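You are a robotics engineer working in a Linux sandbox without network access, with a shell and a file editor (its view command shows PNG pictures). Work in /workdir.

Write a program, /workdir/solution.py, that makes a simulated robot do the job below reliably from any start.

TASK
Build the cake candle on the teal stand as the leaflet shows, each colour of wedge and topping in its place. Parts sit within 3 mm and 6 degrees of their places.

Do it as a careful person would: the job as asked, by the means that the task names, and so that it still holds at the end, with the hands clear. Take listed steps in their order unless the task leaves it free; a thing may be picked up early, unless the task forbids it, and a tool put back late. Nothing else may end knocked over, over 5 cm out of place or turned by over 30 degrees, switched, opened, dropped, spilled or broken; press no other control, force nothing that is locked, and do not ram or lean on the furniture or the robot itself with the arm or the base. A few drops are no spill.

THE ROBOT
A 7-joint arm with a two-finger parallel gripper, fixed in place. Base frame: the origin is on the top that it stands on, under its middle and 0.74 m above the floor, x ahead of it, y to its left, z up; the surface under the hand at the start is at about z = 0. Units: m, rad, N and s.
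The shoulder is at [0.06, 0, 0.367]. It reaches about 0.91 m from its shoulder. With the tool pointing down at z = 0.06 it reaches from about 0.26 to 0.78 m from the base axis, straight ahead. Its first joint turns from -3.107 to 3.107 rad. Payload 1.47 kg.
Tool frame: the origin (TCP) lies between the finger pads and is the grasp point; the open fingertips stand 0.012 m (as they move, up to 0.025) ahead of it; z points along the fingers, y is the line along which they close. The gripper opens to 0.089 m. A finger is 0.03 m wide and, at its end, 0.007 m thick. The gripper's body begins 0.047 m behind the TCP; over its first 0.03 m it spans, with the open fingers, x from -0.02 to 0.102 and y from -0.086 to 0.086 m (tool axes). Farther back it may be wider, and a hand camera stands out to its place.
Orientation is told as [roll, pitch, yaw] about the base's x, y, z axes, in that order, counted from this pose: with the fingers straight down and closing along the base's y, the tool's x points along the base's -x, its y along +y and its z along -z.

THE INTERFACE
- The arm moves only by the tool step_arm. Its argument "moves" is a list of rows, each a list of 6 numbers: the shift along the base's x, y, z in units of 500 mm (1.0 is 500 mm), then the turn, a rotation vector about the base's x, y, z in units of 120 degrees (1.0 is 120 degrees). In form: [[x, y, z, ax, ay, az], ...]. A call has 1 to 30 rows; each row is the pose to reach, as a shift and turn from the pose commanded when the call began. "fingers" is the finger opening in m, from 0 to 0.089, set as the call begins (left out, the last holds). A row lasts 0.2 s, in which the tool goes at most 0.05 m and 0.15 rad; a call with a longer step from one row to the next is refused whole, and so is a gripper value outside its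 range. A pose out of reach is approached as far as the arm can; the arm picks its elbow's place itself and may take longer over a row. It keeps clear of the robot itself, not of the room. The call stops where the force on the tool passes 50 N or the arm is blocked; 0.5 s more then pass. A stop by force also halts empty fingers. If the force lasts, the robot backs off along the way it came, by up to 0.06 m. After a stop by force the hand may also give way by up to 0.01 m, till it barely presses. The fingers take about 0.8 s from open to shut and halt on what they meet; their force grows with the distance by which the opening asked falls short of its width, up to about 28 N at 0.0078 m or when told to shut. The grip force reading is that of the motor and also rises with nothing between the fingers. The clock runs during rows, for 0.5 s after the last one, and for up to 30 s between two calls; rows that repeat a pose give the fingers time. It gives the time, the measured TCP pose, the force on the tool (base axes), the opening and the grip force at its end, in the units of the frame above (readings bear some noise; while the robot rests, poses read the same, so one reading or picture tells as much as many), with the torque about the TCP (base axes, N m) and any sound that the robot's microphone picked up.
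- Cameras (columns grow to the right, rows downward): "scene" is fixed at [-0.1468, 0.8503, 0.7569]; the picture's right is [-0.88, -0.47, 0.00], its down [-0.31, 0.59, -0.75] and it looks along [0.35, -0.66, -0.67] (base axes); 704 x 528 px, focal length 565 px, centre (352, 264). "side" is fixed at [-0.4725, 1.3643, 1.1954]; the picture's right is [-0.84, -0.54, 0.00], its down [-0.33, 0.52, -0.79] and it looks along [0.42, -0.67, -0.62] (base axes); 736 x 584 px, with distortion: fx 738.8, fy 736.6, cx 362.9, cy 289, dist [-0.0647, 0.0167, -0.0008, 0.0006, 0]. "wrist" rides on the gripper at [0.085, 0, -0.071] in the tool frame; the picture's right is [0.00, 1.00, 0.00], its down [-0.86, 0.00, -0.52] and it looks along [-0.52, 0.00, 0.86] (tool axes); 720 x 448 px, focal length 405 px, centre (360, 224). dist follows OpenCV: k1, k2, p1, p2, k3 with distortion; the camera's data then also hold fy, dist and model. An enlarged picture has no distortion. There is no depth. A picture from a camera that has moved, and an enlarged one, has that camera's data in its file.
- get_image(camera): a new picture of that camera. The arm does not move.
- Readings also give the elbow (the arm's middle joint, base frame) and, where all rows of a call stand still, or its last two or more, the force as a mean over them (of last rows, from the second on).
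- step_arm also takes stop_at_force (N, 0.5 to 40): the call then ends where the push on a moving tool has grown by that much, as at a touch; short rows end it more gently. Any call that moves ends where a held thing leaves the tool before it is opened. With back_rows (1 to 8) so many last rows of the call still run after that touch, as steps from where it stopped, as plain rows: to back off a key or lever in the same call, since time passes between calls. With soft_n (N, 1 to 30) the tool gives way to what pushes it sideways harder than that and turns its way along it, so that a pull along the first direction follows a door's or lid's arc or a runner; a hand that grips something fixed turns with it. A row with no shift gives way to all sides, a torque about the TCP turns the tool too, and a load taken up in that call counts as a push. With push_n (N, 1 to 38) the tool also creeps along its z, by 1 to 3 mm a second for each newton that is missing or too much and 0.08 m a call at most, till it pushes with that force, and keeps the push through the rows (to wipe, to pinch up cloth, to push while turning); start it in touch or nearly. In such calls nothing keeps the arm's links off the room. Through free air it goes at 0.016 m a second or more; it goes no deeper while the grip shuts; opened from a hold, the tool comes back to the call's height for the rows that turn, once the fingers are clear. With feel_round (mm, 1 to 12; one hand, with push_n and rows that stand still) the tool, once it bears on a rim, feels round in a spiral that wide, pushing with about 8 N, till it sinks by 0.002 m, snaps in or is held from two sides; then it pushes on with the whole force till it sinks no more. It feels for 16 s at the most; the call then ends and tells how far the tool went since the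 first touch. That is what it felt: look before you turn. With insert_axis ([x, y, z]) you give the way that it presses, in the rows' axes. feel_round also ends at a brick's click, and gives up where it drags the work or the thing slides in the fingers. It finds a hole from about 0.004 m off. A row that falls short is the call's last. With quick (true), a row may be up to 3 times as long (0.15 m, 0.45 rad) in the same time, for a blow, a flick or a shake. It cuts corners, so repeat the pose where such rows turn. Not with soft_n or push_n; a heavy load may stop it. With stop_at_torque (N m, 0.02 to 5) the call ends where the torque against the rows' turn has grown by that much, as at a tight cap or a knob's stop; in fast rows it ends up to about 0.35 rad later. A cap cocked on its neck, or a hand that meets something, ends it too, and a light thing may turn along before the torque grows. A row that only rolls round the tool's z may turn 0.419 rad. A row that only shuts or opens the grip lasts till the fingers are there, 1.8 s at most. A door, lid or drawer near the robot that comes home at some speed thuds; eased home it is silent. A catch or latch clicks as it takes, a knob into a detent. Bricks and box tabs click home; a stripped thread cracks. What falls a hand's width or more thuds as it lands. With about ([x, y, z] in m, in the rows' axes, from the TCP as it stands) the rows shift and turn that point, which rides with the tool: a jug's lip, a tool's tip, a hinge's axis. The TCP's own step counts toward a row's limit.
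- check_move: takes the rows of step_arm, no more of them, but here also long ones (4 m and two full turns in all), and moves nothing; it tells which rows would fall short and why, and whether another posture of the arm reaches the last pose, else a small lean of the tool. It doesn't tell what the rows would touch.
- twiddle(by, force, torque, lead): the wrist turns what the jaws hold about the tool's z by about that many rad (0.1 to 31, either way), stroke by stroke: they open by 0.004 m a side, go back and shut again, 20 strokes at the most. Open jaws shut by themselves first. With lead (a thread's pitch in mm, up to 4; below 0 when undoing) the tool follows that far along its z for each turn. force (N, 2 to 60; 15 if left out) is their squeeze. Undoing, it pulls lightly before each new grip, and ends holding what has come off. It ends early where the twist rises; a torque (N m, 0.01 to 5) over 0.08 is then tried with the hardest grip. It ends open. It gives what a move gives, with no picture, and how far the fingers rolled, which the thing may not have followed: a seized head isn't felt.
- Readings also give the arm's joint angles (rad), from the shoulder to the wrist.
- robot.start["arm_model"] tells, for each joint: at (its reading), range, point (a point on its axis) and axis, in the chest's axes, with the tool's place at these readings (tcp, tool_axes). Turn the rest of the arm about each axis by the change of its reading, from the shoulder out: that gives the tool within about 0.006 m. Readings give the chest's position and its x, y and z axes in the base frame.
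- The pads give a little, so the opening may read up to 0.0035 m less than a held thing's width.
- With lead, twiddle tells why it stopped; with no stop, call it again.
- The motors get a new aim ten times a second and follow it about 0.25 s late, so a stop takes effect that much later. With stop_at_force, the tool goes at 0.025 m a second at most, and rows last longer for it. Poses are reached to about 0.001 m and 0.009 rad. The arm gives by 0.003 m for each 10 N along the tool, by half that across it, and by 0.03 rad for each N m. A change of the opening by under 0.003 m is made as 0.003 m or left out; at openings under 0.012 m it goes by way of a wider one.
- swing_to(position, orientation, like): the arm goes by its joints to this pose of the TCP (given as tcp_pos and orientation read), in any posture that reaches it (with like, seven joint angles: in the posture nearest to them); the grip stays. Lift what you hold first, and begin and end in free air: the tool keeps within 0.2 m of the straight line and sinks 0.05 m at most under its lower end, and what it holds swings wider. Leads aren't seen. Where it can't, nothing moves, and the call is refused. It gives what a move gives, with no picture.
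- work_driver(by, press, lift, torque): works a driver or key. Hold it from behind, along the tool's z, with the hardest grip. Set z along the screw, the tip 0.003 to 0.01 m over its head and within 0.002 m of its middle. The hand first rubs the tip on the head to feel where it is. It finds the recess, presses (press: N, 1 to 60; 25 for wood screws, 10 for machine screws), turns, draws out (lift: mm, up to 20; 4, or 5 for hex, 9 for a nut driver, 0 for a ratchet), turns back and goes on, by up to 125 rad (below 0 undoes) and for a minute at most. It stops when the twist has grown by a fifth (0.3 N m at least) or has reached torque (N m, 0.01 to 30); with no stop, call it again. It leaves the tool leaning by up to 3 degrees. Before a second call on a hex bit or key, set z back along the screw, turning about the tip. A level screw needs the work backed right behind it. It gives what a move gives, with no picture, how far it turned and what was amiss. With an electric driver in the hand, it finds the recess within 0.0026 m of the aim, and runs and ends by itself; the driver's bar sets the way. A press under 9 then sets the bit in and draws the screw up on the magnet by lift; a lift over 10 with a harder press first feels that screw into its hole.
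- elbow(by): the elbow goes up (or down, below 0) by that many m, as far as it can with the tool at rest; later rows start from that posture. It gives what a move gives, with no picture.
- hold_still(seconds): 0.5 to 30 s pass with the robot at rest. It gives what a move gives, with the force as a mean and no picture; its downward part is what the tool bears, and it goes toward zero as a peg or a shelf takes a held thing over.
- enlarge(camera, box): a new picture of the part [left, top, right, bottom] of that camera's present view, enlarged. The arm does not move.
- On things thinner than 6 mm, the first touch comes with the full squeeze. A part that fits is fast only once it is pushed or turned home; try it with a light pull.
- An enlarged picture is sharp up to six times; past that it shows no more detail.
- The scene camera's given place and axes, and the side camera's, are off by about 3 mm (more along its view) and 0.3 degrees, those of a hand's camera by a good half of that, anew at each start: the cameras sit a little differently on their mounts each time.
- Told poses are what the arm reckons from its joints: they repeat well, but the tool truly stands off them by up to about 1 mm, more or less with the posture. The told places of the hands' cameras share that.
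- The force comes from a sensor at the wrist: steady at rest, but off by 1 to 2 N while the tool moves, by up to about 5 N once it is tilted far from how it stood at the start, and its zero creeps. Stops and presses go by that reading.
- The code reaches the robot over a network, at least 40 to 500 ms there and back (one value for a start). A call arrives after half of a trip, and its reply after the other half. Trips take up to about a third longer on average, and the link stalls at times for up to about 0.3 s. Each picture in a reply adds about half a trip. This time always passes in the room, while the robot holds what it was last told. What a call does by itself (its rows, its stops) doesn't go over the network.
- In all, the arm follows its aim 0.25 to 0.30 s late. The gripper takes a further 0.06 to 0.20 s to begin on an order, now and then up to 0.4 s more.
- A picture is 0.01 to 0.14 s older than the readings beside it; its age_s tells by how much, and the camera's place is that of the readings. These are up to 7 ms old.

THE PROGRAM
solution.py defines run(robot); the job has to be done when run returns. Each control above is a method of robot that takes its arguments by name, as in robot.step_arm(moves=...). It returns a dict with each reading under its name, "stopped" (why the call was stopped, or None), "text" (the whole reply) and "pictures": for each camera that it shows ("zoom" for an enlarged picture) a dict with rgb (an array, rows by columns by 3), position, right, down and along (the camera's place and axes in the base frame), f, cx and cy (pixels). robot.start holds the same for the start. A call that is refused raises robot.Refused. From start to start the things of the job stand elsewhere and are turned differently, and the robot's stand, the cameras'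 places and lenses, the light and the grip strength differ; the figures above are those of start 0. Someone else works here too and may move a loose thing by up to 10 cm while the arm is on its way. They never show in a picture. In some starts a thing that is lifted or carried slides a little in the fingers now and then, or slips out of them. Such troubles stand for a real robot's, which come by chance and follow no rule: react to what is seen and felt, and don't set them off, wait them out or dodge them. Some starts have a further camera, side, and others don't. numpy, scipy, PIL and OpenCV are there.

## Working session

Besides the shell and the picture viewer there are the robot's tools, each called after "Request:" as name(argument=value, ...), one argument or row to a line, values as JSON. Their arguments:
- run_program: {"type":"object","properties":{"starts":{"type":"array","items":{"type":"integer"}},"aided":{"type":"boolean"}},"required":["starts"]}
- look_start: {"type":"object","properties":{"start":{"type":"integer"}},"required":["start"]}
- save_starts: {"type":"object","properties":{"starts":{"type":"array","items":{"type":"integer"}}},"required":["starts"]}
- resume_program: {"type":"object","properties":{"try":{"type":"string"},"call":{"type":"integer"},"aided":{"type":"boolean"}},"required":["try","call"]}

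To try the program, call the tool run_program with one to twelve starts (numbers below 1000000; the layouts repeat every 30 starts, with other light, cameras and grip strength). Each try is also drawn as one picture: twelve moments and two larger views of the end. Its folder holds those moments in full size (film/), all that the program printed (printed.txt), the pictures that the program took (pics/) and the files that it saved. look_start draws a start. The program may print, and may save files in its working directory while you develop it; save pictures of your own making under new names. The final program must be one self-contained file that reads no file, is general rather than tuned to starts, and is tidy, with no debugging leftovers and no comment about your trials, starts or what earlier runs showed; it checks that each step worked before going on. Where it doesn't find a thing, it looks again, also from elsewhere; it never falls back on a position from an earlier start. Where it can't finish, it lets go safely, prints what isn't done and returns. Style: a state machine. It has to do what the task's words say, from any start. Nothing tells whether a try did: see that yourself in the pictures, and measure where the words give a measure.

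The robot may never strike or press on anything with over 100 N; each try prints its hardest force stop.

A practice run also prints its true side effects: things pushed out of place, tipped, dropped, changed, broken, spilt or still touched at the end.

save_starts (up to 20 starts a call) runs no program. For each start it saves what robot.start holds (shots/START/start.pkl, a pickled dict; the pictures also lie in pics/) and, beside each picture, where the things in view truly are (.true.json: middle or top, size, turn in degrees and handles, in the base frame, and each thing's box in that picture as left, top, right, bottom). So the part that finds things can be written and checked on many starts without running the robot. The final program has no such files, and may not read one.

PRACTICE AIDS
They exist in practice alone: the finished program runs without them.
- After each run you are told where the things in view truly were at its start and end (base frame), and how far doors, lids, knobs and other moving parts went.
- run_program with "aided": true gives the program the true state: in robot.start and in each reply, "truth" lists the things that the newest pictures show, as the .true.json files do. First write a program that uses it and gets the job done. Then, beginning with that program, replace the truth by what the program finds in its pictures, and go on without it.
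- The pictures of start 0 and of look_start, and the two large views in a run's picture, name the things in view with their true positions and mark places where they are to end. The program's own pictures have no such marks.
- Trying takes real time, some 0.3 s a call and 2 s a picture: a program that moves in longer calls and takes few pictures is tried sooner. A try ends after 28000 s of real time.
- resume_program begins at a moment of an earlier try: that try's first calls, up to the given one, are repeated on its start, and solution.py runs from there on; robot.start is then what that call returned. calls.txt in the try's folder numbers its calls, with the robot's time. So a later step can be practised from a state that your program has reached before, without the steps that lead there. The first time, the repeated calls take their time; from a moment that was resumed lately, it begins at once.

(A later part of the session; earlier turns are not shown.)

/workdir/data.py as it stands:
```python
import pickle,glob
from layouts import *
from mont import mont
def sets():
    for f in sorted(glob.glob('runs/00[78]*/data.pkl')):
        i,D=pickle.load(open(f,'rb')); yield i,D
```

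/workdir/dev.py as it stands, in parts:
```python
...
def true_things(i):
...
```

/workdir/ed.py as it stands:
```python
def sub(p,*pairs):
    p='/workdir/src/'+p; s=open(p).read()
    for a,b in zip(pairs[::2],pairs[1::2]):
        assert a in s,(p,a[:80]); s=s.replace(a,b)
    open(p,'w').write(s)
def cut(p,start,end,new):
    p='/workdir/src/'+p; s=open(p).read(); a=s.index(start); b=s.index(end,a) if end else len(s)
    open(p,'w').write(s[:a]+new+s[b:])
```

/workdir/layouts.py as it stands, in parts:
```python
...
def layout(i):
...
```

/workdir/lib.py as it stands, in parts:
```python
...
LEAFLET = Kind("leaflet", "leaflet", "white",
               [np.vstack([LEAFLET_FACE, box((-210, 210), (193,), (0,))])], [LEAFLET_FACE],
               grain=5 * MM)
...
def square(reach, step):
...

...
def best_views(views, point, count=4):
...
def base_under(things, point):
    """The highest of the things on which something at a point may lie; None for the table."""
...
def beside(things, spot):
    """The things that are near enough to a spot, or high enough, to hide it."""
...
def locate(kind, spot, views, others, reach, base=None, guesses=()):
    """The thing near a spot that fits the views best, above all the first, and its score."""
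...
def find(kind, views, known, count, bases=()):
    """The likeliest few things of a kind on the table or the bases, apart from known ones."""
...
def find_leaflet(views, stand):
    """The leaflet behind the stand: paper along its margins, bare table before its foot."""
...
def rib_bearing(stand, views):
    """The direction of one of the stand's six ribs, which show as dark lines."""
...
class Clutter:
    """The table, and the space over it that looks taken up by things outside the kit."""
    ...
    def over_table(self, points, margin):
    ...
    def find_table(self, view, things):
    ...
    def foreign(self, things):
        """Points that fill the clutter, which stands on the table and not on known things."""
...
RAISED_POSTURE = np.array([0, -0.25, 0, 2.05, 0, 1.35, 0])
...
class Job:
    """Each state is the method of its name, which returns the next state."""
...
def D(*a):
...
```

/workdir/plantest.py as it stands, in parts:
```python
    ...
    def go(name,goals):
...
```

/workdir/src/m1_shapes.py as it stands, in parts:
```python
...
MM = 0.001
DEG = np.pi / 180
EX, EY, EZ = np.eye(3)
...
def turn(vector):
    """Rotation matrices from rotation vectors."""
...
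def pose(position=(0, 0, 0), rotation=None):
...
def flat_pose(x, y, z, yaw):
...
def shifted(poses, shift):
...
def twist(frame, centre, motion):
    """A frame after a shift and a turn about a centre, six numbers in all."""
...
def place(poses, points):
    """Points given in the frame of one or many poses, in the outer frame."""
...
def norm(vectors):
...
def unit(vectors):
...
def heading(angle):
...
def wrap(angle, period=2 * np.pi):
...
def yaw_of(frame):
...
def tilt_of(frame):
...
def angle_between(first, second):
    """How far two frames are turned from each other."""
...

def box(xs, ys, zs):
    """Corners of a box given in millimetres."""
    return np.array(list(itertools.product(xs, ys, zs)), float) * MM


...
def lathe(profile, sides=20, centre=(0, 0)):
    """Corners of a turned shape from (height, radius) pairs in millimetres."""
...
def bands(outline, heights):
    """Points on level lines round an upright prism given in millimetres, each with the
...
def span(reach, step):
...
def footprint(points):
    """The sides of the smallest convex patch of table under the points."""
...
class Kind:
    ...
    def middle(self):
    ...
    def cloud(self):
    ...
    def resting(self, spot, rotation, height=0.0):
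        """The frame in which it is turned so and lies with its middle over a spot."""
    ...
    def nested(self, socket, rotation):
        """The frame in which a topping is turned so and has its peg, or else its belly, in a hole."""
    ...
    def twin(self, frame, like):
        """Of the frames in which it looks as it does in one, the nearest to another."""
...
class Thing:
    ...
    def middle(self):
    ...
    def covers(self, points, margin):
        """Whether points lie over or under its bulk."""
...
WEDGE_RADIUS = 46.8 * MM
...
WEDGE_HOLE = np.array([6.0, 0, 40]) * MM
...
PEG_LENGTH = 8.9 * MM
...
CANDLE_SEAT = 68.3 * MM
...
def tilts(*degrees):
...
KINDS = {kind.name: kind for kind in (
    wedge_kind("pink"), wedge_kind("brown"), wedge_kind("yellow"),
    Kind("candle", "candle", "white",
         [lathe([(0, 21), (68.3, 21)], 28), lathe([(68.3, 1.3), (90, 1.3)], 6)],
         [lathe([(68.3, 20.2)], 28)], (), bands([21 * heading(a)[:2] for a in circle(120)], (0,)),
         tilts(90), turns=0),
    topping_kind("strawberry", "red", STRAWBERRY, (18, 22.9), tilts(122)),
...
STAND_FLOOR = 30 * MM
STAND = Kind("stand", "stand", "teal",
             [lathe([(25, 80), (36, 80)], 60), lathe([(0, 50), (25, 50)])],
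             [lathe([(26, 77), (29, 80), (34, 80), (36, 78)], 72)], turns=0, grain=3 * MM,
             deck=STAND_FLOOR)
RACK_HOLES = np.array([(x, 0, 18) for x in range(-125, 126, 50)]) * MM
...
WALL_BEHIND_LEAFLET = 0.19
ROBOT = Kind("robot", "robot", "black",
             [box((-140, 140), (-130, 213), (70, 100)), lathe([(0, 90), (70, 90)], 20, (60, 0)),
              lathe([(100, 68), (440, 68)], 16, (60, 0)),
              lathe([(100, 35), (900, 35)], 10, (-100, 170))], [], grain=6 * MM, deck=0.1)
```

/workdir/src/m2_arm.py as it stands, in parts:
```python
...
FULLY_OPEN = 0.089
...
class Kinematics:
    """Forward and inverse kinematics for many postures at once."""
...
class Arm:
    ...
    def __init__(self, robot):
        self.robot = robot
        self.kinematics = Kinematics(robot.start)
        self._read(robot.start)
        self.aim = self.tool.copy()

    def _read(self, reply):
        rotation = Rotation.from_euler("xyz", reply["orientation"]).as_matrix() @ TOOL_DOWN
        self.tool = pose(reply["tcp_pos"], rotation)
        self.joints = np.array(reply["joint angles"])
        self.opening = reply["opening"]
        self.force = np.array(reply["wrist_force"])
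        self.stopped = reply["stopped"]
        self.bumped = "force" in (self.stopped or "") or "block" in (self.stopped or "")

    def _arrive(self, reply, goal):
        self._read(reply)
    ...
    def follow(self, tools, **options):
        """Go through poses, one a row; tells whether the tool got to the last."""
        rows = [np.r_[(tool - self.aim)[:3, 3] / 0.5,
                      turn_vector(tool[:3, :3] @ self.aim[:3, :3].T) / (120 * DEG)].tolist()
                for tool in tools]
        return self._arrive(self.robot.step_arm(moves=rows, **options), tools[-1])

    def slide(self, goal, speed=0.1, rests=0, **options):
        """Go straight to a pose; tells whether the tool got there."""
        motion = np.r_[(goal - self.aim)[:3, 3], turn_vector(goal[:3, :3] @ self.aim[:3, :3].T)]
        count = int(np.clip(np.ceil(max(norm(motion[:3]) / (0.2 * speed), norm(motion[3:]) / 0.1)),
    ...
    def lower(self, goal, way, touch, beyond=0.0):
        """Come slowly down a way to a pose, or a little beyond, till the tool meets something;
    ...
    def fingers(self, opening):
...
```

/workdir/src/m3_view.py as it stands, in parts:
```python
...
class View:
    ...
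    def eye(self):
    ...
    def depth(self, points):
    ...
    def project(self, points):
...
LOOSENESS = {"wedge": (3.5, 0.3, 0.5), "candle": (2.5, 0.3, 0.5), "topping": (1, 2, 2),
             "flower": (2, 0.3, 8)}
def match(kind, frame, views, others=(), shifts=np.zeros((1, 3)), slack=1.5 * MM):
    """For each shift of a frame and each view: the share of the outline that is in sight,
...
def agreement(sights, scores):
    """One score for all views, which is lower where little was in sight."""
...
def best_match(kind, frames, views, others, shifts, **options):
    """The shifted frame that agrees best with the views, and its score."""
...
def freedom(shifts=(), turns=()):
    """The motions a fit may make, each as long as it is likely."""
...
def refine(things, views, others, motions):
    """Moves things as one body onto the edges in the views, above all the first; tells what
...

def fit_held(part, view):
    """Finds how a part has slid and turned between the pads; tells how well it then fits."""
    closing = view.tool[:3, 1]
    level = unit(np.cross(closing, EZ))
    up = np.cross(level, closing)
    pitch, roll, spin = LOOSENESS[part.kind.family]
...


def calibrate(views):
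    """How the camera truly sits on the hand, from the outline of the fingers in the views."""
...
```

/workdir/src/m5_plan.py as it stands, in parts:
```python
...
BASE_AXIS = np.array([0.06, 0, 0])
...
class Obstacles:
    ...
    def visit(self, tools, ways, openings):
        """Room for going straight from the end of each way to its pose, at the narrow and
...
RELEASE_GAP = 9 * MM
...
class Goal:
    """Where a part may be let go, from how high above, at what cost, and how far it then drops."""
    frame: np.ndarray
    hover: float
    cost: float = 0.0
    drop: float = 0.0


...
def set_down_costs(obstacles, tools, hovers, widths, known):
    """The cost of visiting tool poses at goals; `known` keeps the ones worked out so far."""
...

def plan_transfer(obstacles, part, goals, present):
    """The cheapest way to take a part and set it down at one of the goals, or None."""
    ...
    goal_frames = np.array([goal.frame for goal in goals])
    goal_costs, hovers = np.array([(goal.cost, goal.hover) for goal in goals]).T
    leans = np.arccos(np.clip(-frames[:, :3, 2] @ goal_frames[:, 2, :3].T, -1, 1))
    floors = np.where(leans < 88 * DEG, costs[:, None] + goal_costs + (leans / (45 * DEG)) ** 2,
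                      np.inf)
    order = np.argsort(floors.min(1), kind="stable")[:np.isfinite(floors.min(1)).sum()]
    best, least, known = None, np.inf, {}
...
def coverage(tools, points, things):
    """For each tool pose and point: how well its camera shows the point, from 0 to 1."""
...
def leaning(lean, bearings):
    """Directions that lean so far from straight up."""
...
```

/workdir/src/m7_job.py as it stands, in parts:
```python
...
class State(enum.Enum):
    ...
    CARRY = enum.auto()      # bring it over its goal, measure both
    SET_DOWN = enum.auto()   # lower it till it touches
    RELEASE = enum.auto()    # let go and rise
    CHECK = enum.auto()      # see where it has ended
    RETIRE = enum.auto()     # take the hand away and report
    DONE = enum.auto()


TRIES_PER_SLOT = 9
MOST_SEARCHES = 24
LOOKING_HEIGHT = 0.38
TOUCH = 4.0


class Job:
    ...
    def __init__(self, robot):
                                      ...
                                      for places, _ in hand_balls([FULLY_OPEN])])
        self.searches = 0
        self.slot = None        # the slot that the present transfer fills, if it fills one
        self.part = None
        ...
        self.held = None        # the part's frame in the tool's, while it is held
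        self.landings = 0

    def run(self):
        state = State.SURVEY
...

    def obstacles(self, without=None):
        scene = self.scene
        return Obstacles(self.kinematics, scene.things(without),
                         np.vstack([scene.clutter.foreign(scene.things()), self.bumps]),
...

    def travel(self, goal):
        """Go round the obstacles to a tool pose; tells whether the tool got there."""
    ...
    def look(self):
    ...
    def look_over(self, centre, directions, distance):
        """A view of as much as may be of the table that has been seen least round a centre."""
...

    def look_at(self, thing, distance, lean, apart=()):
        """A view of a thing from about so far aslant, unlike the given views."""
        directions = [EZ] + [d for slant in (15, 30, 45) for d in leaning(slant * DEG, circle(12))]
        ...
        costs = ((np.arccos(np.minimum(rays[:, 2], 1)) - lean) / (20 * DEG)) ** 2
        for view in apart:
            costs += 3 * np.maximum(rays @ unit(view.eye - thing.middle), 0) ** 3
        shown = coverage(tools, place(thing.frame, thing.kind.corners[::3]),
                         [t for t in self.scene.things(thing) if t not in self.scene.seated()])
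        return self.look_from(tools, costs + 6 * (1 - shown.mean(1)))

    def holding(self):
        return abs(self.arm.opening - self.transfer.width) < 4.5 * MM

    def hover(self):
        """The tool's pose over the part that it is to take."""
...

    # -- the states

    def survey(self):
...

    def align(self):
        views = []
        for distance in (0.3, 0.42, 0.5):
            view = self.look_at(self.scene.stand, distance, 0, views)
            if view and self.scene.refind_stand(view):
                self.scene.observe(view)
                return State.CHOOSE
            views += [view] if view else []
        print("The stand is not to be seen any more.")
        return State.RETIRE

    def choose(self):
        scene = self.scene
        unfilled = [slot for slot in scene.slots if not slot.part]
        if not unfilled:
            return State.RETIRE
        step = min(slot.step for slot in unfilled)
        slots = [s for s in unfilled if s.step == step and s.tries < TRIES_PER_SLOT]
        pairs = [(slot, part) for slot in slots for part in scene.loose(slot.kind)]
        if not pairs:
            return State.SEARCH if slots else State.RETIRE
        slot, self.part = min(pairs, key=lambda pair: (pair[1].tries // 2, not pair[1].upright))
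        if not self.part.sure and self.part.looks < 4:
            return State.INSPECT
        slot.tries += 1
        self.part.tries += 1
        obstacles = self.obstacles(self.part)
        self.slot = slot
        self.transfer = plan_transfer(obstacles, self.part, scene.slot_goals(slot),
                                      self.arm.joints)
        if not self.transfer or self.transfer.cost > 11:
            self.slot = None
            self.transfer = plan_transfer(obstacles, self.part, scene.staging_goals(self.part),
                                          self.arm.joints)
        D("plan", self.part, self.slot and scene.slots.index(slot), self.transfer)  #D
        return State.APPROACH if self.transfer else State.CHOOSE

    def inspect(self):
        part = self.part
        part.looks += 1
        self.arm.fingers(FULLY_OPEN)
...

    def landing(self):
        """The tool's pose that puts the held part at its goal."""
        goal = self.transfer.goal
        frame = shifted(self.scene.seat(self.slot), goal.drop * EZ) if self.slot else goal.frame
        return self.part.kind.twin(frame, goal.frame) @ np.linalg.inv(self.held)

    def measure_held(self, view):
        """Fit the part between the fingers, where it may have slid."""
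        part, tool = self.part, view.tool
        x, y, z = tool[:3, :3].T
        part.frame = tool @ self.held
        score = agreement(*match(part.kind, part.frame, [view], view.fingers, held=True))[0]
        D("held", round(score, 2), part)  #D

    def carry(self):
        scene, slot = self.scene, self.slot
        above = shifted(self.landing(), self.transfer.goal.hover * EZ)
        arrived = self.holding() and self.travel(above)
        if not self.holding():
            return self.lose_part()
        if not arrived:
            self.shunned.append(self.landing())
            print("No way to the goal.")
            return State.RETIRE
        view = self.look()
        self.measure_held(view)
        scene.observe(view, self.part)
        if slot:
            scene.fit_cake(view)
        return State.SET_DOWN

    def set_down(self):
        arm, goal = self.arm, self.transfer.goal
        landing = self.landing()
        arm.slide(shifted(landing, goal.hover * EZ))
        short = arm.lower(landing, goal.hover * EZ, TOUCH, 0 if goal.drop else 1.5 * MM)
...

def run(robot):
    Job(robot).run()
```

```bash
cd /workdir && python3 - <<'E'
from ed import *
sub('m1_shapes.py','''         [lathe([(68.3, 20.2)], 28)], (), bands([21 * heading(a)[:2] for a in circle(120)], (0,)),
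         tilts(90), turns=0),''','''         [lathe([(68.3, 19.6)], 36)], (), bands([20.3 * heading(a)[:2] for a in circle(120)], (0,)),
         tilts(90), turns=0, deck=CANDLE_SEAT),''',
'''def box(xs, ys, zs):''','''def tipped(rotation, tilt):
    """A rotation after the shortest turn that brings its z to a tilt."""
    return turn((tilt - tilt_of(rotation)) * unit(np.cross(EZ, rotation[:, 2]))) @ rotation


def box(xs, ys, zs):''')
sub('m2_arm.py','''        self.bumped = "force" in (self.stopped or "") or "block" in (self.stopped or "")
''','''        self.bumped = "force" in (self.stopped or "") or "block" in (self.stopped or "")
        self.emptied = "left the tool" in (self.stopped or "")
''','''        self.force = np.array(reply["wrist_force"])
''','',
'''        return self._arrive(self.robot.step_arm(moves=rows, **options), tools[-1])
''','''        try:
            return self._arrive(self.robot.step_arm(moves=rows, **options), tools[-1])
        except self.robot.Refused:
            return False
''')
cut('m3_view.py','def fit_held(part, view):','def calibrate(','''def refine_best(things, views, others, motions, starts):
    """Like refine, but begun after each of several motions; keeps the fit that comes out best."""
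    fits = []
    for start in starts:
        copies = [Thing(t.kind, twist(t.frame, things[0].middle, start)) for t in things]
        quality = refine(copies, views, others, motions)
        fits.append((quality - 15 * norm(start[:3]) - 0.04 * start[3:].any(), quality, copies))
    _, quality, copies = max(fits, key=lambda fit: fit[0])
    for thing, copy in zip(things, copies):
        thing.frame = copy.frame
    return quality


def fit_held(part, view):
    """Finds how a part has slid and turned between the pads; tells how well it then fits."""
    closing = view.tool[:3, 1]
    level = unit(np.cross(closing, EZ))
    up = np.cross(level, closing)
    pitch, roll, spin = LOOSENESS[part.kind.family]
    motions = freedom((0.9 * MM * level, 1.2 * MM * up, 0.3 * MM * closing),
                      (pitch * DEG * closing, roll * DEG * level, spin * DEG * up))
    turns = [np.zeros(3)] + [way * 2 * spread * DEG * axis for way in (1, -1)
                             for spread, axis in ((pitch, closing), (spin, up)) if spread > 2]
    starts = [np.r_[(aside * level - sink * up) * MM, twirl] for aside, sink, twirl
              in itertools.product((0, 1.8, -1.8), (0, 2.5, -2.5, 5, 7.5), turns)]
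    return refine_best([part], [view], view.fingers, motions, starts)


''')
sub('m5_plan.py','''    """Where a part may be let go, from how high above, at what cost, and how far it then drops."""
    frame: np.ndarray
    hover: float
    cost: float = 0.0
    drop: float = 0.0
''','''    """Where a part may rest, in the frame of a base; from how high above it is brought there,
    at what cost, and how far it drops when it is let go."""
    base: Thing
    seat: np.ndarray
    hover: float
    cost: float = 0.0
    drop: float = 0.0

    @property
    def frame(self):
        return shifted(self.base.frame @ self.seat, self.drop * EZ)
''',
'''def plan_transfer(obstacles, part, goals, present):''','''def lean_costs(frames, goals):
    """For each grasp and goal: the goal's cost and that of the tool's lean there."""
    ups = np.array([goal.frame[2, :3] for goal in goals])
    leans = np.arccos(np.clip(-frames[:, :3, 2] @ ups.T, -1, 1))
    return np.where(leans < 88 * DEG, (leans / (45 * DEG)) ** 2 + [g.cost for g in goals], np.inf)


def best_goal(obstacles, grasp, width, goals):
    """The cheapest goal for a part that is already held, or None."""
    costs = lean_costs(grasp[None], goals)[0] + set_down_costs(
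        obstacles, np.array([goal.frame for goal in goals]) @ grasp,
        np.array([goal.hover for goal in goals]), np.full(len(goals), width), {})
    return goals[costs.argmin()] if np.isfinite(costs).any() else None


def plan_transfer(obstacles, part, goals, present):''',
'''    goal_costs, hovers = np.array([(goal.cost, goal.hover) for goal in goals]).T
    leans = np.arccos(np.clip(-frames[:, :3, 2] @ goal_frames[:, 2, :3].T, -1, 1))
    floors = np.where(leans < 88 * DEG, costs[:, None] + goal_costs + (leans / (45 * DEG)) ** 2,
                      np.inf)
''','''    hovers = np.array([goal.hover for goal in goals])
    floors = costs[:, None] + lean_costs(frames, goals)
''')
E
cat > src/m6_scene.py <<'E'


# ---------------------------------------------------------------- what is where

HOVERS = {"wedge": 60 * MM, "candle": 60 * MM, "topping": 45 * MM, "flower": 45 * MM}
# Shifts and turns from its slot: within which a part counts as being there, as being in
# its place, and as sitting so well that it isn't worth setting down again.
NEAR_SLOT = (8 * MM, 30 * DEG)
TOLERANCE = (2.8 * MM, 5.5 * DEG)
WELL_PLACED = {"wedge": (1.3 * MM, 2.5 * DEG), "candle": (1.1 * MM, 2.5 * DEG),
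               "topping": (2.2 * MM, 5.5 * DEG), "flower": (1.8 * MM, 3.5 * DEG)}
VIEW_TO_VIEW = freedom((1.2 * MM * EX, 1.2 * MM * EY, 0.5 * MM * EZ))
NUDGED = freedom((0.7 * MM * EX, 0.7 * MM * EY), (0.015 * EZ,))
NEARBY = [np.zeros(6)] + [np.r_[2.2 * MM * heading(a), 0, 0, 0] for a in circle(6)]
CUP_TILT = 68 * DEG     # a topping so tilted lies with its belly in a hole and its peg beside it


@dataclass(eq=False)
class Part(Thing):
    """A part of the kit, with the views that show it where it is now."""
    views: list = field(default_factory=list)
    tries: int = 0
    looks: int = 0

    def remember(self, view):
        """Keep the nearest views, one from each direction."""
        kept = []
        for other in best_views([view] + self.views, self.middle, 9):
            if all(self.parallax(other, each) > 15 * DEG for each in kept):
                kept.append(other)
        self.views = kept[:4]

    def parallax(self, first, second):
        return np.arccos(min(unit(first.eye - self.middle) @ unit(second.eye - self.middle), 1))

    def close_views(self):
        return [view for view in self.views if norm(view.eye - self.middle) < 0.26]

    @property
    def sure(self):
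        """Whether it has been seen well enough to tell how it lies."""
        plain = self.upright and self.level < 3 * MM
        if plain and self.kind.family != "topping":
            return True
        views = self.views if plain else self.close_views()
        return bool(self.close_views()) and any(
            self.parallax(*pair) > 35 * DEG for pair in itertools.combinations(views, 2))


@dataclass(eq=False)
class Slot:
    """A place in the cake: on the stand, or on the part in the slot that carries it."""
    step: int
    kind: Kind
    frame: np.ndarray
    carrier: "Slot" = None
    part: Part = None
    done: bool = False
    tries: int = 0
    fills: int = 0


def leaflet_slots():
    """The cake as the leaflet shows it, with the stand's -y towards the reader."""
    slots = []
    sectors = 2 * [("pink", "strawberry"), ("brown", "cream swirl"), ("yellow", "blueberry")]
    for k, (colour, topping) in enumerate(sectors):
        frame = flat_pose(0, 0, STAND_FLOOR, (60 * k - 90) * DEG) @ pose(WEDGE_RADIUS * EX)
        wedge = Slot(2 + k // 3, KINDS[colour + " wedge"], frame)
        slots += [wedge, Slot(5, KINDS[topping], pose(WEDGE_HOLE - PEG_LENGTH * EZ), wedge)]
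    candle = Slot(4, KINDS["candle"], pose(STAND_FLOOR * EZ))
    return slots + [candle, Slot(6, KINDS["flower"], pose(CANDLE_SEAT * EZ), candle)]


class Scene:
    """What the robot believes to be where."""

    def __init__(self):
        self.robot = Thing(ROBOT, np.eye(4))
        self.stand = self.leaflet = self.rack = None
        self.parts = []
        self.missing = []       # parts that have gone from where they were last seen
        self.slots = leaflet_slots()
        self.clutter = Clutter()
        cells = square(0.88, 0.04) + BASE_AXIS + 10 * MM * EZ
        self.cells = cells[(norm(cells - BASE_AXIS) < 0.9) & (cells[:, 0] > -0.15)]
        self.sightings = np.zeros(len(self.cells))

    def fixtures(self):
        return [t for t in (self.robot, self.leaflet, self.stand, self.rack) if t]

    def things(self, *without):
        return [t for t in self.fixtures() + self.parts if t not in without]

    def around(self, *things):
        return beside(self.things(*things), things[0].middle)

    def seated(self, family=None):
        return [s.part for s in self.slots if s.part and family in (None, s.kind.family)]

    def loose(self, kind=None):
        return [p for p in self.parts if p not in self.seated() and kind in (None, p.kind)]

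    def lacking(self, kind):
        return kind.count - sum(part.kind is kind for part in self.parts)

    def on_cake(self, thing):
        return thing.middle[2] > 20 * MM and self.stand.covers(thing.middle, 0)

    def bounds(self, visited):
        """The sides within which there is no wall: round the table as far as it has been seen
        and where the hand has been, open towards the reader."""
        sides = footprint(np.vstack([self.clutter.bare, ROBOT.corners, visited]))
        if not self.leaflet:
            return sides
        back, foot = self.leaflet.frame[:2, 1], self.leaflet.frame[:2, 3]
        return np.vstack([sides[sides[:, :2] @ back > -0.8],
                          np.r_[back, -back @ foot - WALL_BEHIND_LEAFLET]])

    # -- the slots

    def base(self, slot):
        return slot.carrier.part if slot.carrier else self.stand

    def misfit(self, slot, part):
        """How far a part is shifted and turned from a slot."""
        seat = part.kind.twin(self.base(slot).frame @ slot.frame, part.frame)
        return np.array([norm(part.middle - place(seat, part.kind.middle)),
                         angle_between(seat, part.frame)])

    def settle(self):
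        """Work out which part is in which slot, and whether it sits well enough there."""
        for slot in self.slots:
            slot.part = next((part for part in self.parts if part.kind is slot.kind
                              and self.base(slot) and all(self.misfit(slot, part) < NEAR_SLOT)), None)
            if slot.part:
                slot.part.frame = slot.kind.twin(slot.part.frame, self.base(slot).frame @ slot.frame)
            limits = TOLERANCE if slot.done or slot.fills > 2 else WELL_PLACED[slot.kind.family]
            was = slot.done  #D
            slot.done = bool(slot.part) and all(self.misfit(slot, slot.part) < limits)
            if slot.part and not (was and slot.done): D("misfit", slot.done, self.misfit(slot, slot.part) / (MM, DEG), slot.part)  #D

    def unseat(self, part):
        for slot in self.slots:
            if slot.part is part:
                slot.part, slot.done = None, False

    # -- taking in pictures

    def map_table(self, view):
        self.clutter.find_table(view, self.things())
        self.sightings += coverage(view.tool[None], self.cells, self.fixtures())[0]

    def carve(self, views):
        tall = [t for t in (self.robot, self.leaflet) if t]
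        for view in views:
            self.clutter.carve(view, self.things(*tall), tall)

    def find_fixtures(self, views):
        if not self.stand:
            self.stand = next(iter(find(STAND, views, [self.robot], 1)), None)
        if self.stand:
            self.leaflet = find_leaflet(views, self.stand) or self.leaflet

    def discover(self, views, held=None):
        """Look in views for the parts whose places aren't known."""
        for kind in (kind for kind in KINDS.values() if self.lacking(kind)):
            lost = [part for part in self.missing if part.kind is kind]
            bases = [thing for thing in self.things(held) if lost and thing.deck]
            for thing in find(kind, views, self.things(), self.lacking(kind), bases):
                tries = 0
                if lost:
                    self.missing.remove(lost[0])
                    tries = lost.pop(0).tries
                self.parts.append(Part(kind, thing.frame, best_views(views, thing.middle), tries))
                D("found", self.parts[-1])  #D

    def presence(self, thing, view):
        """True or False where a view tells whether a thing is still in its place, else None."""
        if view.depth(thing.middle) > 0.6 or not view.frames(view.project(thing.middle), -60):
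            return None
        sights, scores = match(thing.kind, thing.frame, [view], self.around(thing),
                               square(3 * MM, 1.5 * MM))
        best = np.argmax(sights * scores)
        if sights[best, 0] > 0.3 and scores[best, 0] > 0.55:
            return True
        return False if sights.min() > 0.6 and scores.max() < 0.3 else None

    def observe(self, view, held=None):
        """Keep up with loose parts that have been moved, and with the clutter."""
        for part in (part for part in self.loose() if part is not held):
            there = self.presence(part, view)
            if there:
                part.remember(view)
            elif there is None:
                self.follow(part, view)
            else:
                D("gone", part)  #D
                self.forget(part)
        self.discover([view], held)
        self.map_table(view)
        self.carve([view])

    def follow(self, part, view):
        """Move a part that is out of sight to where a stray one like it shows close by."""
        if self.lacking(part.kind) or view.depth(part.middle) > 0.4:
            return
        for thing in find(part.kind, [view], self.things(), 1):
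            if norm(thing.middle - part.middle) < 0.11:
                D("moved", part, thing)  #D
                part.frame, part.views, part.looks = thing.frame, [view], 0

    def forget(self, part):
        """Give up a part's place; the table round it is then worth seeing again."""
        self.unseat(part)
        self.parts.remove(part)
        self.missing.append(Part(part.kind, part.frame, tries=part.tries))
        self.sightings *= 1 - np.exp(-(norm(self.cells - part.middle) / 0.25) ** 4)

    def relocate(self, part, view):
        """Fit a part anew with a close view; tells whether it is still there."""
        if self.on_cake(part):
            self.fit_cake(view, part)
        others = self.around(part)
        part.remember(view)
        for views in ([view, *(v for v in part.views if v is not view)], [view]):
            thing, score = locate(part.kind, part.middle, views, others, 9 * MM,
                                  base_under(others, part.middle), [part.frame])
            D("relocate", len(views), round(score, 2), thing)  #D
            if score > 0.5 and agreement(*match(part.kind, thing.frame, [view], others))[0] > 0.45:
                part.frame, part.views = part.kind.twin(thing.frame, part.frame), views
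                return True
        self.forget(part)
        return False

    def move_stand(self, frame):
        """Move the stand and all that is on it."""
        motion = frame @ np.linalg.inv(self.stand.frame)
        for thing in [self.stand] + self.seated():
            thing.frame = motion @ thing.frame

    def fit_cake(self, view, without=None):
        """Fit the stand with its wedges as they show from where the hand is now; tells
        whether they are still there."""
        self.move_stand(shifted(self.stand.frame, -self.stand.frame[2, 3] * EZ))
        body = [self.stand] + [part for part in self.seated("wedge") if part is not without]
        copies = [Thing(thing.kind, thing.frame) for thing in body]
        quality = refine_best(copies, [view], self.around(*body), VIEW_TO_VIEW, NEARBY)
        D("cake", round(quality, 2), (copies[0].middle - self.stand.middle) / MM, copies[0])  #D
        if quality < 0.35 or self.presence(copies[0], view) is False:
            return False
        self.move_stand(copies[0].frame)
        return True

    def fit_base(self, base, view):
        """Fit a thing that a part is to be set down on; tells whether it is still there."""
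        if base is self.rack:
            motions = np.hstack([VIEW_TO_VIEW, freedom(turns=(0.01 * EZ,))])
            base.frame = shifted(base.frame, -base.frame[2, 3] * EZ)
            quality = refine_best([base], [view], self.around(base), motions, NEARBY)
            D("rack", round(quality, 2), base)  #D
            return quality > 0.25
        if base is self.robot:
            return True
        if not self.fit_cake(view):
            return False
        if base is not self.stand:
            refine([base], [view], self.around(base), NUDGED)
        return self.presence(base, view) is not False

    def review(self, view):
        """Fit the stand and then each part in the cake; tells whether the stand is there."""
        if not self.fit_cake(view):
            return False
        refine([self.stand], [view], self.around(self.stand), NUDGED[:, :2])
        for part in self.seated():
            there = self.presence(part, view)
            if there:
                refine([part], [view], self.around(part), NUDGED)
                part.remember(view)
            elif there is False:
                D("stirred", part)  #D
                part.views, part.looks = [], 0
                self.relocate(part, view)
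        return True

    def refind_stand(self, view):
        """Find the stand and its turn near its last place; tells whether it is there."""
        frame, score = best_match(STAND, [self.stand.frame], [view], (), square(0.12, 3 * MM),
                                  slack=2.5 * MM)
        D("refind", round(score, 2), (frame - self.stand.frame)[:3, 3] / MM)  #D
        if score < 0.4:
            return False
        self.move_stand(frame)
        if self.seated("wedge"):
            frames = [self.stand.frame @ flat_pose(0, 0, 0, a) for a in span(80 * DEG, DEG)]
            scores = np.array([sum(agreement(*match(
                wedge.kind, frame @ np.linalg.inv(self.stand.frame) @ wedge.frame, [view]))[0]
                for wedge in self.seated("wedge")) for frame in frames])
            self.move_stand(frames[int(np.median(np.flatnonzero(scores > scores.max() - 0.05)))])
            return self.review(view)
        there = self.fit_cake(view)
        facing = yaw_of(self.leaflet.frame)
        yaw = facing + wrap(rib_bearing(self.stand, [view]) - facing, 60 * DEG)
        self.stand.frame = flat_pose(*self.stand.frame[:3, 3], yaw)
        return there

    # -- where a part can go

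    def slot_goals(self, slot):
        drops = (0, 2 * MM, 4 * MM) if slot.kind.waist else (0,)
        return [Goal(self.base(slot), slot.frame @ flat_pose(0, 0, 0, spin),
                     HOVERS[slot.kind.family], drop / (1.2 * MM), drop)
                for spin in circle(slot.kind.turns or 24) for drop in drops]

    def free_spots(self, part, count=6):
        """Spots of bare table with much room round them, within easy reach, and their costs."""
        cells = self.clutter.bare[self.clutter.over_table(self.clutter.bare, 0.08)]
        others = self.things(part)
        filled = np.vstack([place(t.frame, t.kind.cloud[::4]) for t in others]
                           + [self.clutter.foreign(self.things())])
        room = KDTree(filled[:, :2]).query(cells[:, :2])[0]
        behind = (cells - self.leaflet.frame[:3, 3]) @ self.leaflet.frame[:3, 1]
        merit = (np.minimum(room, 0.12) - 0.05 * norm(cells - self.stand.middle)
                 - 0.5 * np.maximum(np.abs(norm(cells - BASE_AXIS) - 0.47) - 0.1, 0))
        merit[(room < part.kind.radius + 15 * MM) | (behind > 0)] = -np.inf
        spots = []
        while len(spots) < count and np.isfinite(merit).any():
            spots.append((cells[merit.argmax()], 30 * (0.12 - merit.max())))
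            merit[norm(cells - spots[-1][0]) < 0.07] = -np.inf
        return spots

    def table_goals(self, part, rotation, cost=0.0):
        """Goals on free table for a part that is turned so, with any yaw."""
        return [Goal(self.robot, part.kind.resting(spot, turn(yaw * EZ) @ rotation),
                     HOVERS[part.kind.family], cost + crowded)
                for spot, crowded in self.free_spots(part) for yaw in circle(12)]

    def rack_goals(self, part, rotation, cost, drops):
        """Goals in the rack's free holes for a topping that is turned so, with any yaw."""
        free = [hole for hole, mouth in zip(RACK_HOLES, self.rack.sockets) if all(
            norm(other.middle - mouth) > other.kind.radius + 20 * MM
            for other in self.parts if other is not part)]
        return [Goal(self.rack, part.kind.nested(hole, turn(yaw * EZ) @ rotation),
                     HOVERS["topping"], cost + drop / (1.2 * MM), drop)
                for hole in free for yaw in circle(12) for drop in drops]

    def righting_goals(self, part):
        """Goals short of the cake at which a part is tilted less than it is now."""
        rotation, goals = part.frame[:3, :3], []
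        steepest = tilt_of(rotation) - 20 * DEG
        for tilt in [norm(rest) for rest in part.kind.rests if norm(rest) < steepest]:
            goals += self.table_goals(part, tipped(rotation, tilt), 1 + (tilt / (36 * DEG)) ** 2)
        if self.rack and part.kind.waist and steepest > 0:
            goals += self.rack_goals(part, tipped(rotation, 0), 0, (0, 2 * MM, 4 * MM))
            if steepest > CUP_TILT:
                goals += self.rack_goals(part, tipped(rotation, CUP_TILT), 5, (0,))
        return goals
E
cat > tmp/m7head.py <<'E'
E
python3 - <<'E'
from ed import *
sub('m7_job.py','''    SET_DOWN = enum.auto()   # lower it till it touches
''','''    DIVERT = enum.auto()     # find another goal for a part that can't be set down at its own
    SET_DOWN = enum.auto()   # lower it till it touches
''','''    RETIRE = enum.auto() ''','''    REVIEW = enum.auto()     # look over the finished cake
    RETIRE = enum.auto() ''',
'''TRIES_PER_SLOT = 9
MOST_SEARCHES = 24
LOOKING_HEIGHT = 0.38
TOUCH = 4.0
''','''TRIES_PER_SLOT = 14
MOST_SEARCHES = 30
MOST_ALIGNMENTS = 8
LOOKING_HEIGHT = 0.38
TOUCH = 4.0
EASY_TRANSFER = 11.0
# How far above its goal a part may touch and still go home when it is let go, and the
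# shifts that are tried in turn where it touches higher.
SEATING = {"wedge": 1.8 * MM, "candle": 2.5 * MM, "topping": 5.5 * MM, "flower": 4.5 * MM}
RETRIES = [np.zeros(3)] + [(1.3 + 0.2 * k) * MM * heading(2.4 * k) for k in range(6)]
''',
'''        self.kinematics = Kinematics(robot.start)
''','',
'self.kinematics','self.arm.kinematics',
'''        self.searches = 0
''','''        self.searches = self.alignments = 0
''',
'''        self.landings = 0

    def run''','''        self.landings = self.diversions = 0
        self.aligned = self.reviewed = False

    def run''',
'def obstacles(self, without=None):','def obstacles(self, *without):','scene.things(without)','scene.things(*without)',
'''    def look_at(self, thing, distance, lean, apart=()):
        """A view of a thing from about so far aslant, unlike the given views."""''','''    def look_at(self, thing, distance, lean, avoid=()):
        """A view of a thing from about so far aslant, and not from the given places."""''',
'''        for view in apart:
            costs += 3 * np.maximum(rays @ unit(view.eye - thing.middle), 0) ** 3
''','''        for eye in avoid:
            costs += 3 * np.maximum(rays @ unit(eye - thing.middle), 0) ** 3
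''',
'''[t for t in self.scene.things(thing) if t not in self.scene.seated()])''','''self.scene.things(thing, *self.scene.seated()))''',
'''        return abs(self.arm.opening - self.transfer.width) < 4.5 * MM
''','''        return not self.arm.emptied and abs(self.arm.opening - self.transfer.width) < 4.5 * MM
''',
'''    # -- the states
''','''    def landing(self):
        """The tool's pose that puts the held part at its goal."""
        return self.transfer.goal.frame @ np.linalg.inv(self.held)

    def room(self, tool, way, opening):
        """How much room there is for the hand to come down a way to a pose and go back."""
        return self.obstacles(self.part).visit(
            tool[None], way[None], np.array([[self.transfer.width], [opening]]))[0][0]

    def plan(self, slot):
        """Plan the part's next transfer: to the slot if that is easy, else to where it stands
        straighter or has more room."""
        scene, part = self.scene, self.part
        planner = functools.partial(plan_transfer, self.obstacles(part), part,
                                    present=self.arm.joints)
        direct = planner(scene.slot_goals(slot))
        staged = None
        if not direct or direct.cost > EASY_TRANSFER:
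            staged = planner(scene.righting_goals(part))
        if not direct and not staged and part is not slot.part:
            staged = planner(scene.table_goals(part, part.frame[:3, :3]))
        self.slot, self.transfer = (None, staged) if staged else (slot, direct)
        D("plan", part, scene.slots.index(slot), direct, staged)  #D

    def lose_part(self):
        """The part has left the fingers."""
        print("The", self.part.kind.name, "slipped out of the fingers.")
        D("SLIP", self.part)  #D
        self.part.frame = shifted(self.arm.tool, -self.arm.tool[2, 3] * EZ) @ self.held
        self.scene.forget(self.part)
        self.held = None
        return State.SEARCH

    # -- the states
''')
cut('m7_job.py','    def align(self):','def run(robot):','''    def align(self):
        self.alignments += 1
        eyes = []
        for distance in (0.3, 0.42, 0.5) if self.alignments <= MOST_ALIGNMENTS else ():
            view = self.look_at(self.scene.stand, distance, 0, eyes)
            if view and self.scene.refind_stand(view):
                self.scene.observe(view)
                self.aligned = True
                return State.CHOOSE
            eyes += [view.eye] if view else []
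        print("The stand could not be measured.")
        return State.RETIRE

    def choose(self):
        scene = self.scene
        if not self.aligned:
            return State.ALIGN
        scene.settle()
        slots = [s for s in scene.slots if not s.done and (s.tries < TRIES_PER_SLOT or not s.part)]
        if not slots:
            return State.RETIRE if self.reviewed else State.REVIEW
        step = min(slot.step for slot in slots)
        slots = [s for s in slots if s.step == step and s.tries < TRIES_PER_SLOT]
        pairs = [(slot, part) for slot in slots
                 for part in ([slot.part] if slot.part else scene.loose(slot.kind))]
        if not pairs:
            return State.SEARCH if slots else State.RETIRE
        slot, self.part = min(pairs, key=lambda pair: (
            pair[1].tries // 3 - 2 * scene.on_cake(pair[1]), pair[1].upright))
        if not self.part.sure and self.part.looks < 4:
            return State.INSPECT
        slot.tries += 1
        self.part.tries += 1
        self.plan(slot)
        if not self.transfer:
            self.part.tries += 3
        return State.APPROACH if self.transfer else State.CHOOSE

    def inspect(self):
        part = self.part
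        part.looks += 1
        self.arm.fingers(FULLY_OPEN)
        view = self.look_at(part, 0.18, 35 * DEG,
                            [view.eye for view in part.close_views() or part.views[:1]])
        if view:
            self.scene.relocate(part, view)
            self.scene.observe(view)
        return State.CHOOSE

    def search(self):
        scene = self.scene
        self.searches += 1
        if self.searches > MOST_SEARCHES:
            return State.RETIRE
        self.arm.fingers(FULLY_OPEN)
        lost = next((part for part in scene.missing if part.looks < 3), None)
        if lost:
            view = self.look_at(lost, 0.3, 20 * DEG * lost.looks, [v.eye for v in lost.views])
            lost.looks += 1
            lost.views += [view] if view else []
        else:
            slant = (20, 40)[self.searches % 2] * DEG
            view = self.look_over(scene.stand.middle, [EZ] + leaning(slant, circle(6)), 0.4)
        if view:
            scene.observe(view)
        return State.CHOOSE

    def approach(self):
        scene, part, transfer = self.scene, self.part, self.transfer
        self.arm.fingers(transfer.opening)
        if not self.travel(self.hover()):
            self.shunned.append(part.frame @ transfer.grasp)
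            return State.CHOOSE
        view = self.look()
        scene.relocate(part, view)
        scene.observe(view)
        if part not in scene.parts:
            return State.CHOOSE
        near = (norm((self.hover() - self.arm.aim)[:3, 3]) < 10 * MM
                and angle_between(self.hover(), self.arm.aim) < 12 * DEG)
        room = self.room(part.frame @ transfer.grasp, transfer.way, transfer.opening)
        D("near", near, "room", room / MM)  #D
        return State.GRIP if near and room > -0.2 * MM else State.CHOOSE

    def grip(self):
        arm, part, transfer = self.arm, self.part, self.transfer
        tool = part.frame @ transfer.grasp
        arm.slide(self.hover())
        part.views, part.looks = [], 0
        short = arm.lower(tool, transfer.way, TOUCH + 1)
        if short > 2 * MM:
            D("TOUCHED", short / MM)  #D
            self.shunned.append(tool)
            arm.slide(shifted(arm.aim, transfer.way))
            return State.CHOOSE
        arm.fingers(0)
        D("grip", arm.opening / MM, transfer.width / MM, (arm.tool - tool)[:3, 3] / MM)  #D
        if not self.holding():
            arm.fingers(max(transfer.opening, arm.opening + RELEASE_GAP))
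            arm.slide(shifted(arm.aim, transfer.way))
            return State.CHOOSE
        self.scene.unseat(part)
        self.held = np.linalg.inv(arm.tool) @ part.frame
        self.held[1, 3] = np.linalg.inv(transfer.grasp)[1, 3]
        self.landings = self.diversions = 0
        self.reviewed = False
        arm.slide(shifted(arm.aim, transfer.way))
        return State.CARRY

    def carry(self):
        scene, part, goal = self.scene, self.part, self.transfer.goal
        arrived = self.holding() and self.travel(shifted(self.landing(), goal.hover * EZ))
        if not self.holding():
            return self.lose_part()
        if not arrived:
            self.shunned.append(self.landing())
            return State.DIVERT
        view = self.look()
        part.frame = view.tool @ self.held
        before = np.linalg.inv(view.tool) @ part.frame  #D
        quality = fit_held(part, view)
        D("held", round(quality, 2), part, (np.linalg.inv(view.tool) @ part.frame - before)[:3, 3] / MM, angle_between(view.tool @ before, part.frame) / DEG)  #D
        if quality > 0.3:
            self.held = np.linalg.inv(view.tool) @ part.frame
        scene.observe(view, part)
        if not scene.fit_base(goal.base, view):
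            self.slot, self.aligned = None, False
            return State.DIVERT
        room = self.room(self.landing(), goal.hover * EZ, self.transfer.width + RELEASE_GAP)
        D("room", room / MM)  #D
        return State.SET_DOWN if room > -1.5 * MM or self.diversions > 2 else State.DIVERT

    def divert(self):
        scene, part, transfer = self.scene, self.part, self.transfer
        self.diversions += 1
        self.landings = 0
        part.frame = self.arm.tool @ self.held
        rest = min([0] + [norm(rest) for rest in part.kind.rests],
                   key=lambda tilt: abs(tilt - tilt_of(part.frame)))
        goals = scene.table_goals(part, tipped(part.frame[:3, :3], rest), 6)
        if self.slot and self.diversions < 2:
            goals += scene.slot_goals(self.slot)
        goal = goals and self.diversions < 6 and best_goal(
            self.obstacles(part), np.linalg.inv(self.held), transfer.width, goals)
        D("divert", goal and goal.frame[:3, 3])  #D
        if not goal or goal.base is scene.robot:
            self.slot = None
        if goal:
            transfer.goal = goal
            return State.CARRY
        print("There is no way to a place for the", part.kind.name, "- it is put straight down.")
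        transfer.goal = Goal(scene.robot, shifted(part.frame, -part.level * EZ), transfer.goal.hover)
        self.arm.lower(self.landing(), EZ, TOUCH, 2 * MM)
        return State.RELEASE

    def set_down(self):
        arm, goal = self.arm, self.transfer.goal
        landing = shifted(self.landing(), RETRIES[self.landings])
        above = shifted(landing, goal.hover * EZ)
        arm.slide(above)
        short = np.inf
        if self.holding():
            short = arm.lower(landing, EZ, TOUCH, 0 if goal.drop else 1.5 * MM)
        D("short", short / MM, (arm.tool - landing)[:3, 3] / MM)  #D
        if not self.holding():
            return self.lose_part()
        self.landings += 1
        leeway = SEATING[self.part.kind.family] if self.slot else 5.5 * MM
        if short + goal.drop < leeway + (self.landings > 3) * 1.5 * MM:
            return State.RELEASE
        arm.slide(above, 0.05)
        if self.landings < (len(RETRIES) if goal.base is not self.scene.robot else 2):
            return State.CARRY
        self.shunned.append(landing)
        self.diversions += 1
        return State.DIVERT

    def release(self):
        arm, part, goal = self.arm, self.part, self.transfer.goal
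        part.frame = goal.base.frame @ goal.seat
        self.held = None
        if self.slot:
            self.slot.fills += 1
        arm.fingers(self.transfer.width + RELEASE_GAP)
        arm.slide(shifted(arm.aim, goal.hover * EZ), 0.06)
        return State.CHECK

    def check(self):
        scene, part = self.scene, self.part
        if self.slot:
            view = self.look_at(part, 0.21, 15 * DEG, [scene.stand.middle + 0.11 * EZ])
        else:
            view = self.look()
        if not view:
            return State.CHOOSE
        if self.slot:
            self.aligned = scene.review(view)
        scene.relocate(part, view)
        scene.settle()
        scene.observe(view)
        return State.CHOOSE

    def review(self):
        eyes = []
        for _ in range(2):
            view = self.look_at(self.scene.stand, 0.26, 25 * DEG, eyes)
            if view:
                self.aligned &= self.scene.review(view)
                eyes.append(view.eye)
        self.reviewed = True
        return State.CHOOSE

    def retire(self):
        if self.scene.stand:
            self.look_at(self.scene.stand, 0.35, 0)
        for slot in self.scene.slots:
            if not slot.done:
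                print(f"Not done: a {slot.kind.name} of step {slot.step} is not in its place.")
        if all(slot.done for slot in self.scene.slots):
            print("The cake is built.")
        return State.DONE


''')
E
./build.sh; cat plantest.py
```

```text
from dev import *
def world(i):
    P,S,R=true_things(i); L=layout(i).get('leaflet'); L=(L if L is not None else S.frame@pose((.02,.305,0)))@pose((0,-.0965,0))
    return P,S,R,Thing(LEAFLET,L)
def desc(t,part):
    if t is None: return None
    T=part.frame@t.grasp; G=t.goal.frame@t.grasp
    return 'c%.1f pick%d place%d op%d way%d'%(t.cost,180-tilt_of(T)/DEG,180-tilt_of(G)/DEG,(t.opening-t.width)*1e3,np.arccos(t.way[2]/norm(t.way))/DEG)
if __name__=='__main__':
  for i in map(int,sys.argv[1:]):
    P,S,R,L=world(i); K=Kinematics(start(i)); q=np.array(start(i)['joint angles']); RB=Thing(ROBOT,np.eye(4)); left=list(P); out=[]; W=[]
    def go(name,goals):
        p=[p for p in left if p.kind.name==name][0]; left.remove(p); t0=time.time()
        O=Obstacles(K,[t for t in P+[S,R,L,RB] if t is not p],np.zeros((0,3)),L); t=plan_transfer(O,p,goals,RAISED_POSTURE); d=desc(t,p)
        if t is None or t.cost>1.5 or time.time()-t0>1: out.append('%s r%.2f t%d: %s %.1fs'%(name,norm((p.middle-BASE_AXIS)[:2]),tilt_of(p.frame)/DEG,d,time.time()-t0))
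        p.frame=goals[0].frame; return p
    for k in range(6): W.append(go(('pink','brown','yellow')[k%3]+' wedge',[Goal(S.frame@flat_pose(0,0,.03,(k*60-90)*DEG)@pose((.0468,0,0)),.06)]))
    spin=lambda f,h:[Goal(f@flat_pose(0,0,0,a),h) for a in circle(24)]
    go('candle',spin(S.frame@pose((0,0,.03)),.06))
    for k in range(6): go(('strawberry','cream swirl','blueberry')[k%3],spin(W[k].frame@pose(WEDGE_HOLE-.0089*EZ),.045))
    go('flower',spin(S.frame@pose((0,0,.1)),.05)[::4])
    print(i,'; '.join(out))
```

```bash
cd /workdir && cat > plantest.py <<'E'
from dev import *
from lib import _fmt
def world(i):
    P,S,R=true_things(i); L=layout(i).get('leaflet'); L=(L if L is not None else S.frame@pose((.02,.305,0)))@pose((0,-.0965,0))
    return P,S,R,Thing(LEAFLET,L)
def desc(t,part):
    if t is None: return 'None'
    T=part.frame@t.grasp; G=t.goal.frame@t.grasp
    return 'c%.1f pick%d place%d op%d way%d ->%s t%d d%d'%(t.cost,180-tilt_of(T)/DEG,180-tilt_of(G)/DEG,(t.opening-t.width)*1e3,np.arccos(t.way[2]/norm(t.way))/DEG,t.goal.base.kind.name[:5],round(tilt_of(t.goal.frame)/DEG),round(t.goal.drop*1e3))
class R0:
    class Refused(Exception): pass
def job(i):
    r=R0(); r.start=start(i); r.start.setdefault('stopped',None); j=Job(r); s=j.scene
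    P,s.stand,s.rack,s.leaflet=world(i); s.parts=[Part(p.kind,p.frame) for p in P]
    c=s.clutter; loc=place(np.linalg.inv(s.stand.frame),c.cells); ok=(abs(loc[:,0])<.62)&(loc[:,1]>-.6)&(loc[:,1]<.39)
    c.bare=c.cells[ok]; c.sides=footprint(c.bare); j.arm.joints=RAISED_POSTURE.copy()
    return j
if __name__=='__main__':
  for i in map(int,sys.argv[1:]):
    j=job(i); s=j.scene; out=[]
    for n in range(40):
        s.settle(); slots=[x for x in s.slots if not x.done and x.tries<6]
        if not slots: break
        step=min(x.step for x in slots); pairs=[(x,p) for x in slots if x.step==step for p in s.loose(x.kind)]
        slot,p=min(pairs,key=lambda q:(q[1].tries//3,q[1].upright)); j.part=p; slot.tries+=1; p.tries+=1; t0=time.time(); j.plan(slot); t=j.transfer
        if t is None or t.cost>6 or not p.upright or time.time()-t0>3: out.append('%s t%d: %s %.0fs'%(p.kind.name[:5],round(tilt_of(p.frame)/DEG),desc(t,p),time.time()-t0))
        if t: p.frame=t.goal.base.frame@t.goal.seat
        else: p.tries+=3
    print(i,'ALL' if all(x.done for x in s.slots) else 'FAIL','\n   '.join(out),flush=True)
E
(timeout 570 python3 plantest.py 1 3 5 6 7 10 > tmp/p1.txt 2>&1 & timeout 570 python3 plantest.py 14 16 18 19 24 > tmp/p2.txt 2>&1; wait); cat tmp/p1.txt tmp/p2.txt
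```

```text
1 ALL yello t0: c8.3 pick32 place31 op16 way0 ->stand t0 d0 1s
   straw t122: c10.9 pick10 place43 op16 way0 ->rack t68 d0 1s
   straw t68: c5.5 pick0 place68 op16 way0 ->pink  t0 d0 2s
   cream t128: c9.5 pick9 place64 op16 way0 ->robot t53 d0 1s
   cream t53: c6.0 pick9 place43 op16 way0 ->brown t0 d0 2s
3 ALL yello t0: c8.0 pick32 place31 op16 way0 ->stand t0 d0 1s
   straw t122: c14.3 pick45 place9 op6 way0 ->rack t68 d0 1s
   straw t68: c5.5 pick0 place68 op16 way0 ->pink  t0 d0 2s
   cream t0: c5.2 pick19 place20 op16 way0 ->brown t0 d2 5s
5 ALL yello t0: c8.1 pick32 place31 op16 way0 ->stand t0 d0 1s
   straw t122: c11.1 pick20 place34 op16 way0 ->rack t68 d0 1s
   straw t68: c5.6 pick0 place68 op16 way0 ->pink  t0 d0 1s
   cream t128: c3.6 pick9 place9 op6 way0 ->robot t128 d0 1s
   cream t128: c10.1 pick9 place65 op16 way0 ->robot t53 d0 1s
   cream t53: c6.0 pick9 place42 op16 way0 ->brown t0 d0 2s
6 ALL yello t0: c8.2 pick32 place31 op16 way0 ->stand t0 d0 1s
   blueb t82: c2.5 pick0 place0 op6 way0 ->robot t82 d0 9s
   blueb t82: c7.0 pick9 place72 op16 way0 ->yello t0 d0 4s
7 ALL yello t0: c8.1 pick32 place31 op16 way0 ->stand t0 d0 2s
   cream t128: c9.4 pick9 place65 op16 way0 ->robot t53 d0 1s
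   cream t53: c6.0 pick9 place42 op16 way0 ->brown t0 d0 3s
10 ALL yello t0: c8.1 pick31 place31 op16 way0 ->stand t0 d0 1s
   blueb t82: c7.7 pick9 place72 op16 way0 ->yello t0 d0 2s
14 ALL yello t0: c7.8 pick45 place45 op16 way0 ->stand t0 d0 1s
   yello t0: c8.1 pick45 place44 op16 way0 ->stand t0 d0 2s
   straw t122: c11.1 pick20 place73 op16 way0 ->rack t68 d0 1s
   straw t68: c5.5 pick0 place67 op16 way0 ->pink  t0 d0 2s
   cream t0: c5.2 pick20 place19 op16 way0 ->brown t0 d2 5s
16 FAIL yello t0: c8.3 pick32 place31 op16 way0 ->stand t0 d0 1s
   straw t122: None 1s
   blueb t127: c11.6 pick9 place35 op16 way0 ->robot t82 d0 2s
   blueb t82: c6.9 pick0 place82 op16 way0 ->yello t0 d0 3s
   cream t0: c5.2 pick20 place20 op16 way0 ->brown t0 d2 4s
   straw t122: None 1s
   straw t122: None 1s
   straw t122: None 1s
   straw t122: None 1s
   straw t122: None 1s
   straw t122: None 1s
Traceback (most recent call last):
  File "/workdir/plantest.py", line 25, in <module>
    slot,p=min(pairs,key=lambda q:(q[1].tries//3,q[1].upright)); j.part=p; slot.tries+=1; p.tries+=1; t0=time.time(); j.plan(slot); t=j.transfer
                                                                                                                      ~~~~~~^^^^^^
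  File "/workdir/lib.py", line 1942, in plan
    direct = planner(scene.slot_goals(slot))
  File "/workdir/lib.py", line 1378, in plan_transfer
    goal_frames = np.array([goal.frame for goal in goals])
                            ^^^^^^^^^^
  File "/workdir/lib.py", line 1250, in frame
    return shifted(self.base.frame @ self.seat, self.drop * EZ)
                   ^^^^^^^^^^^^^^^
AttributeError: 'NoneType' object has no attribute 'frame'
```

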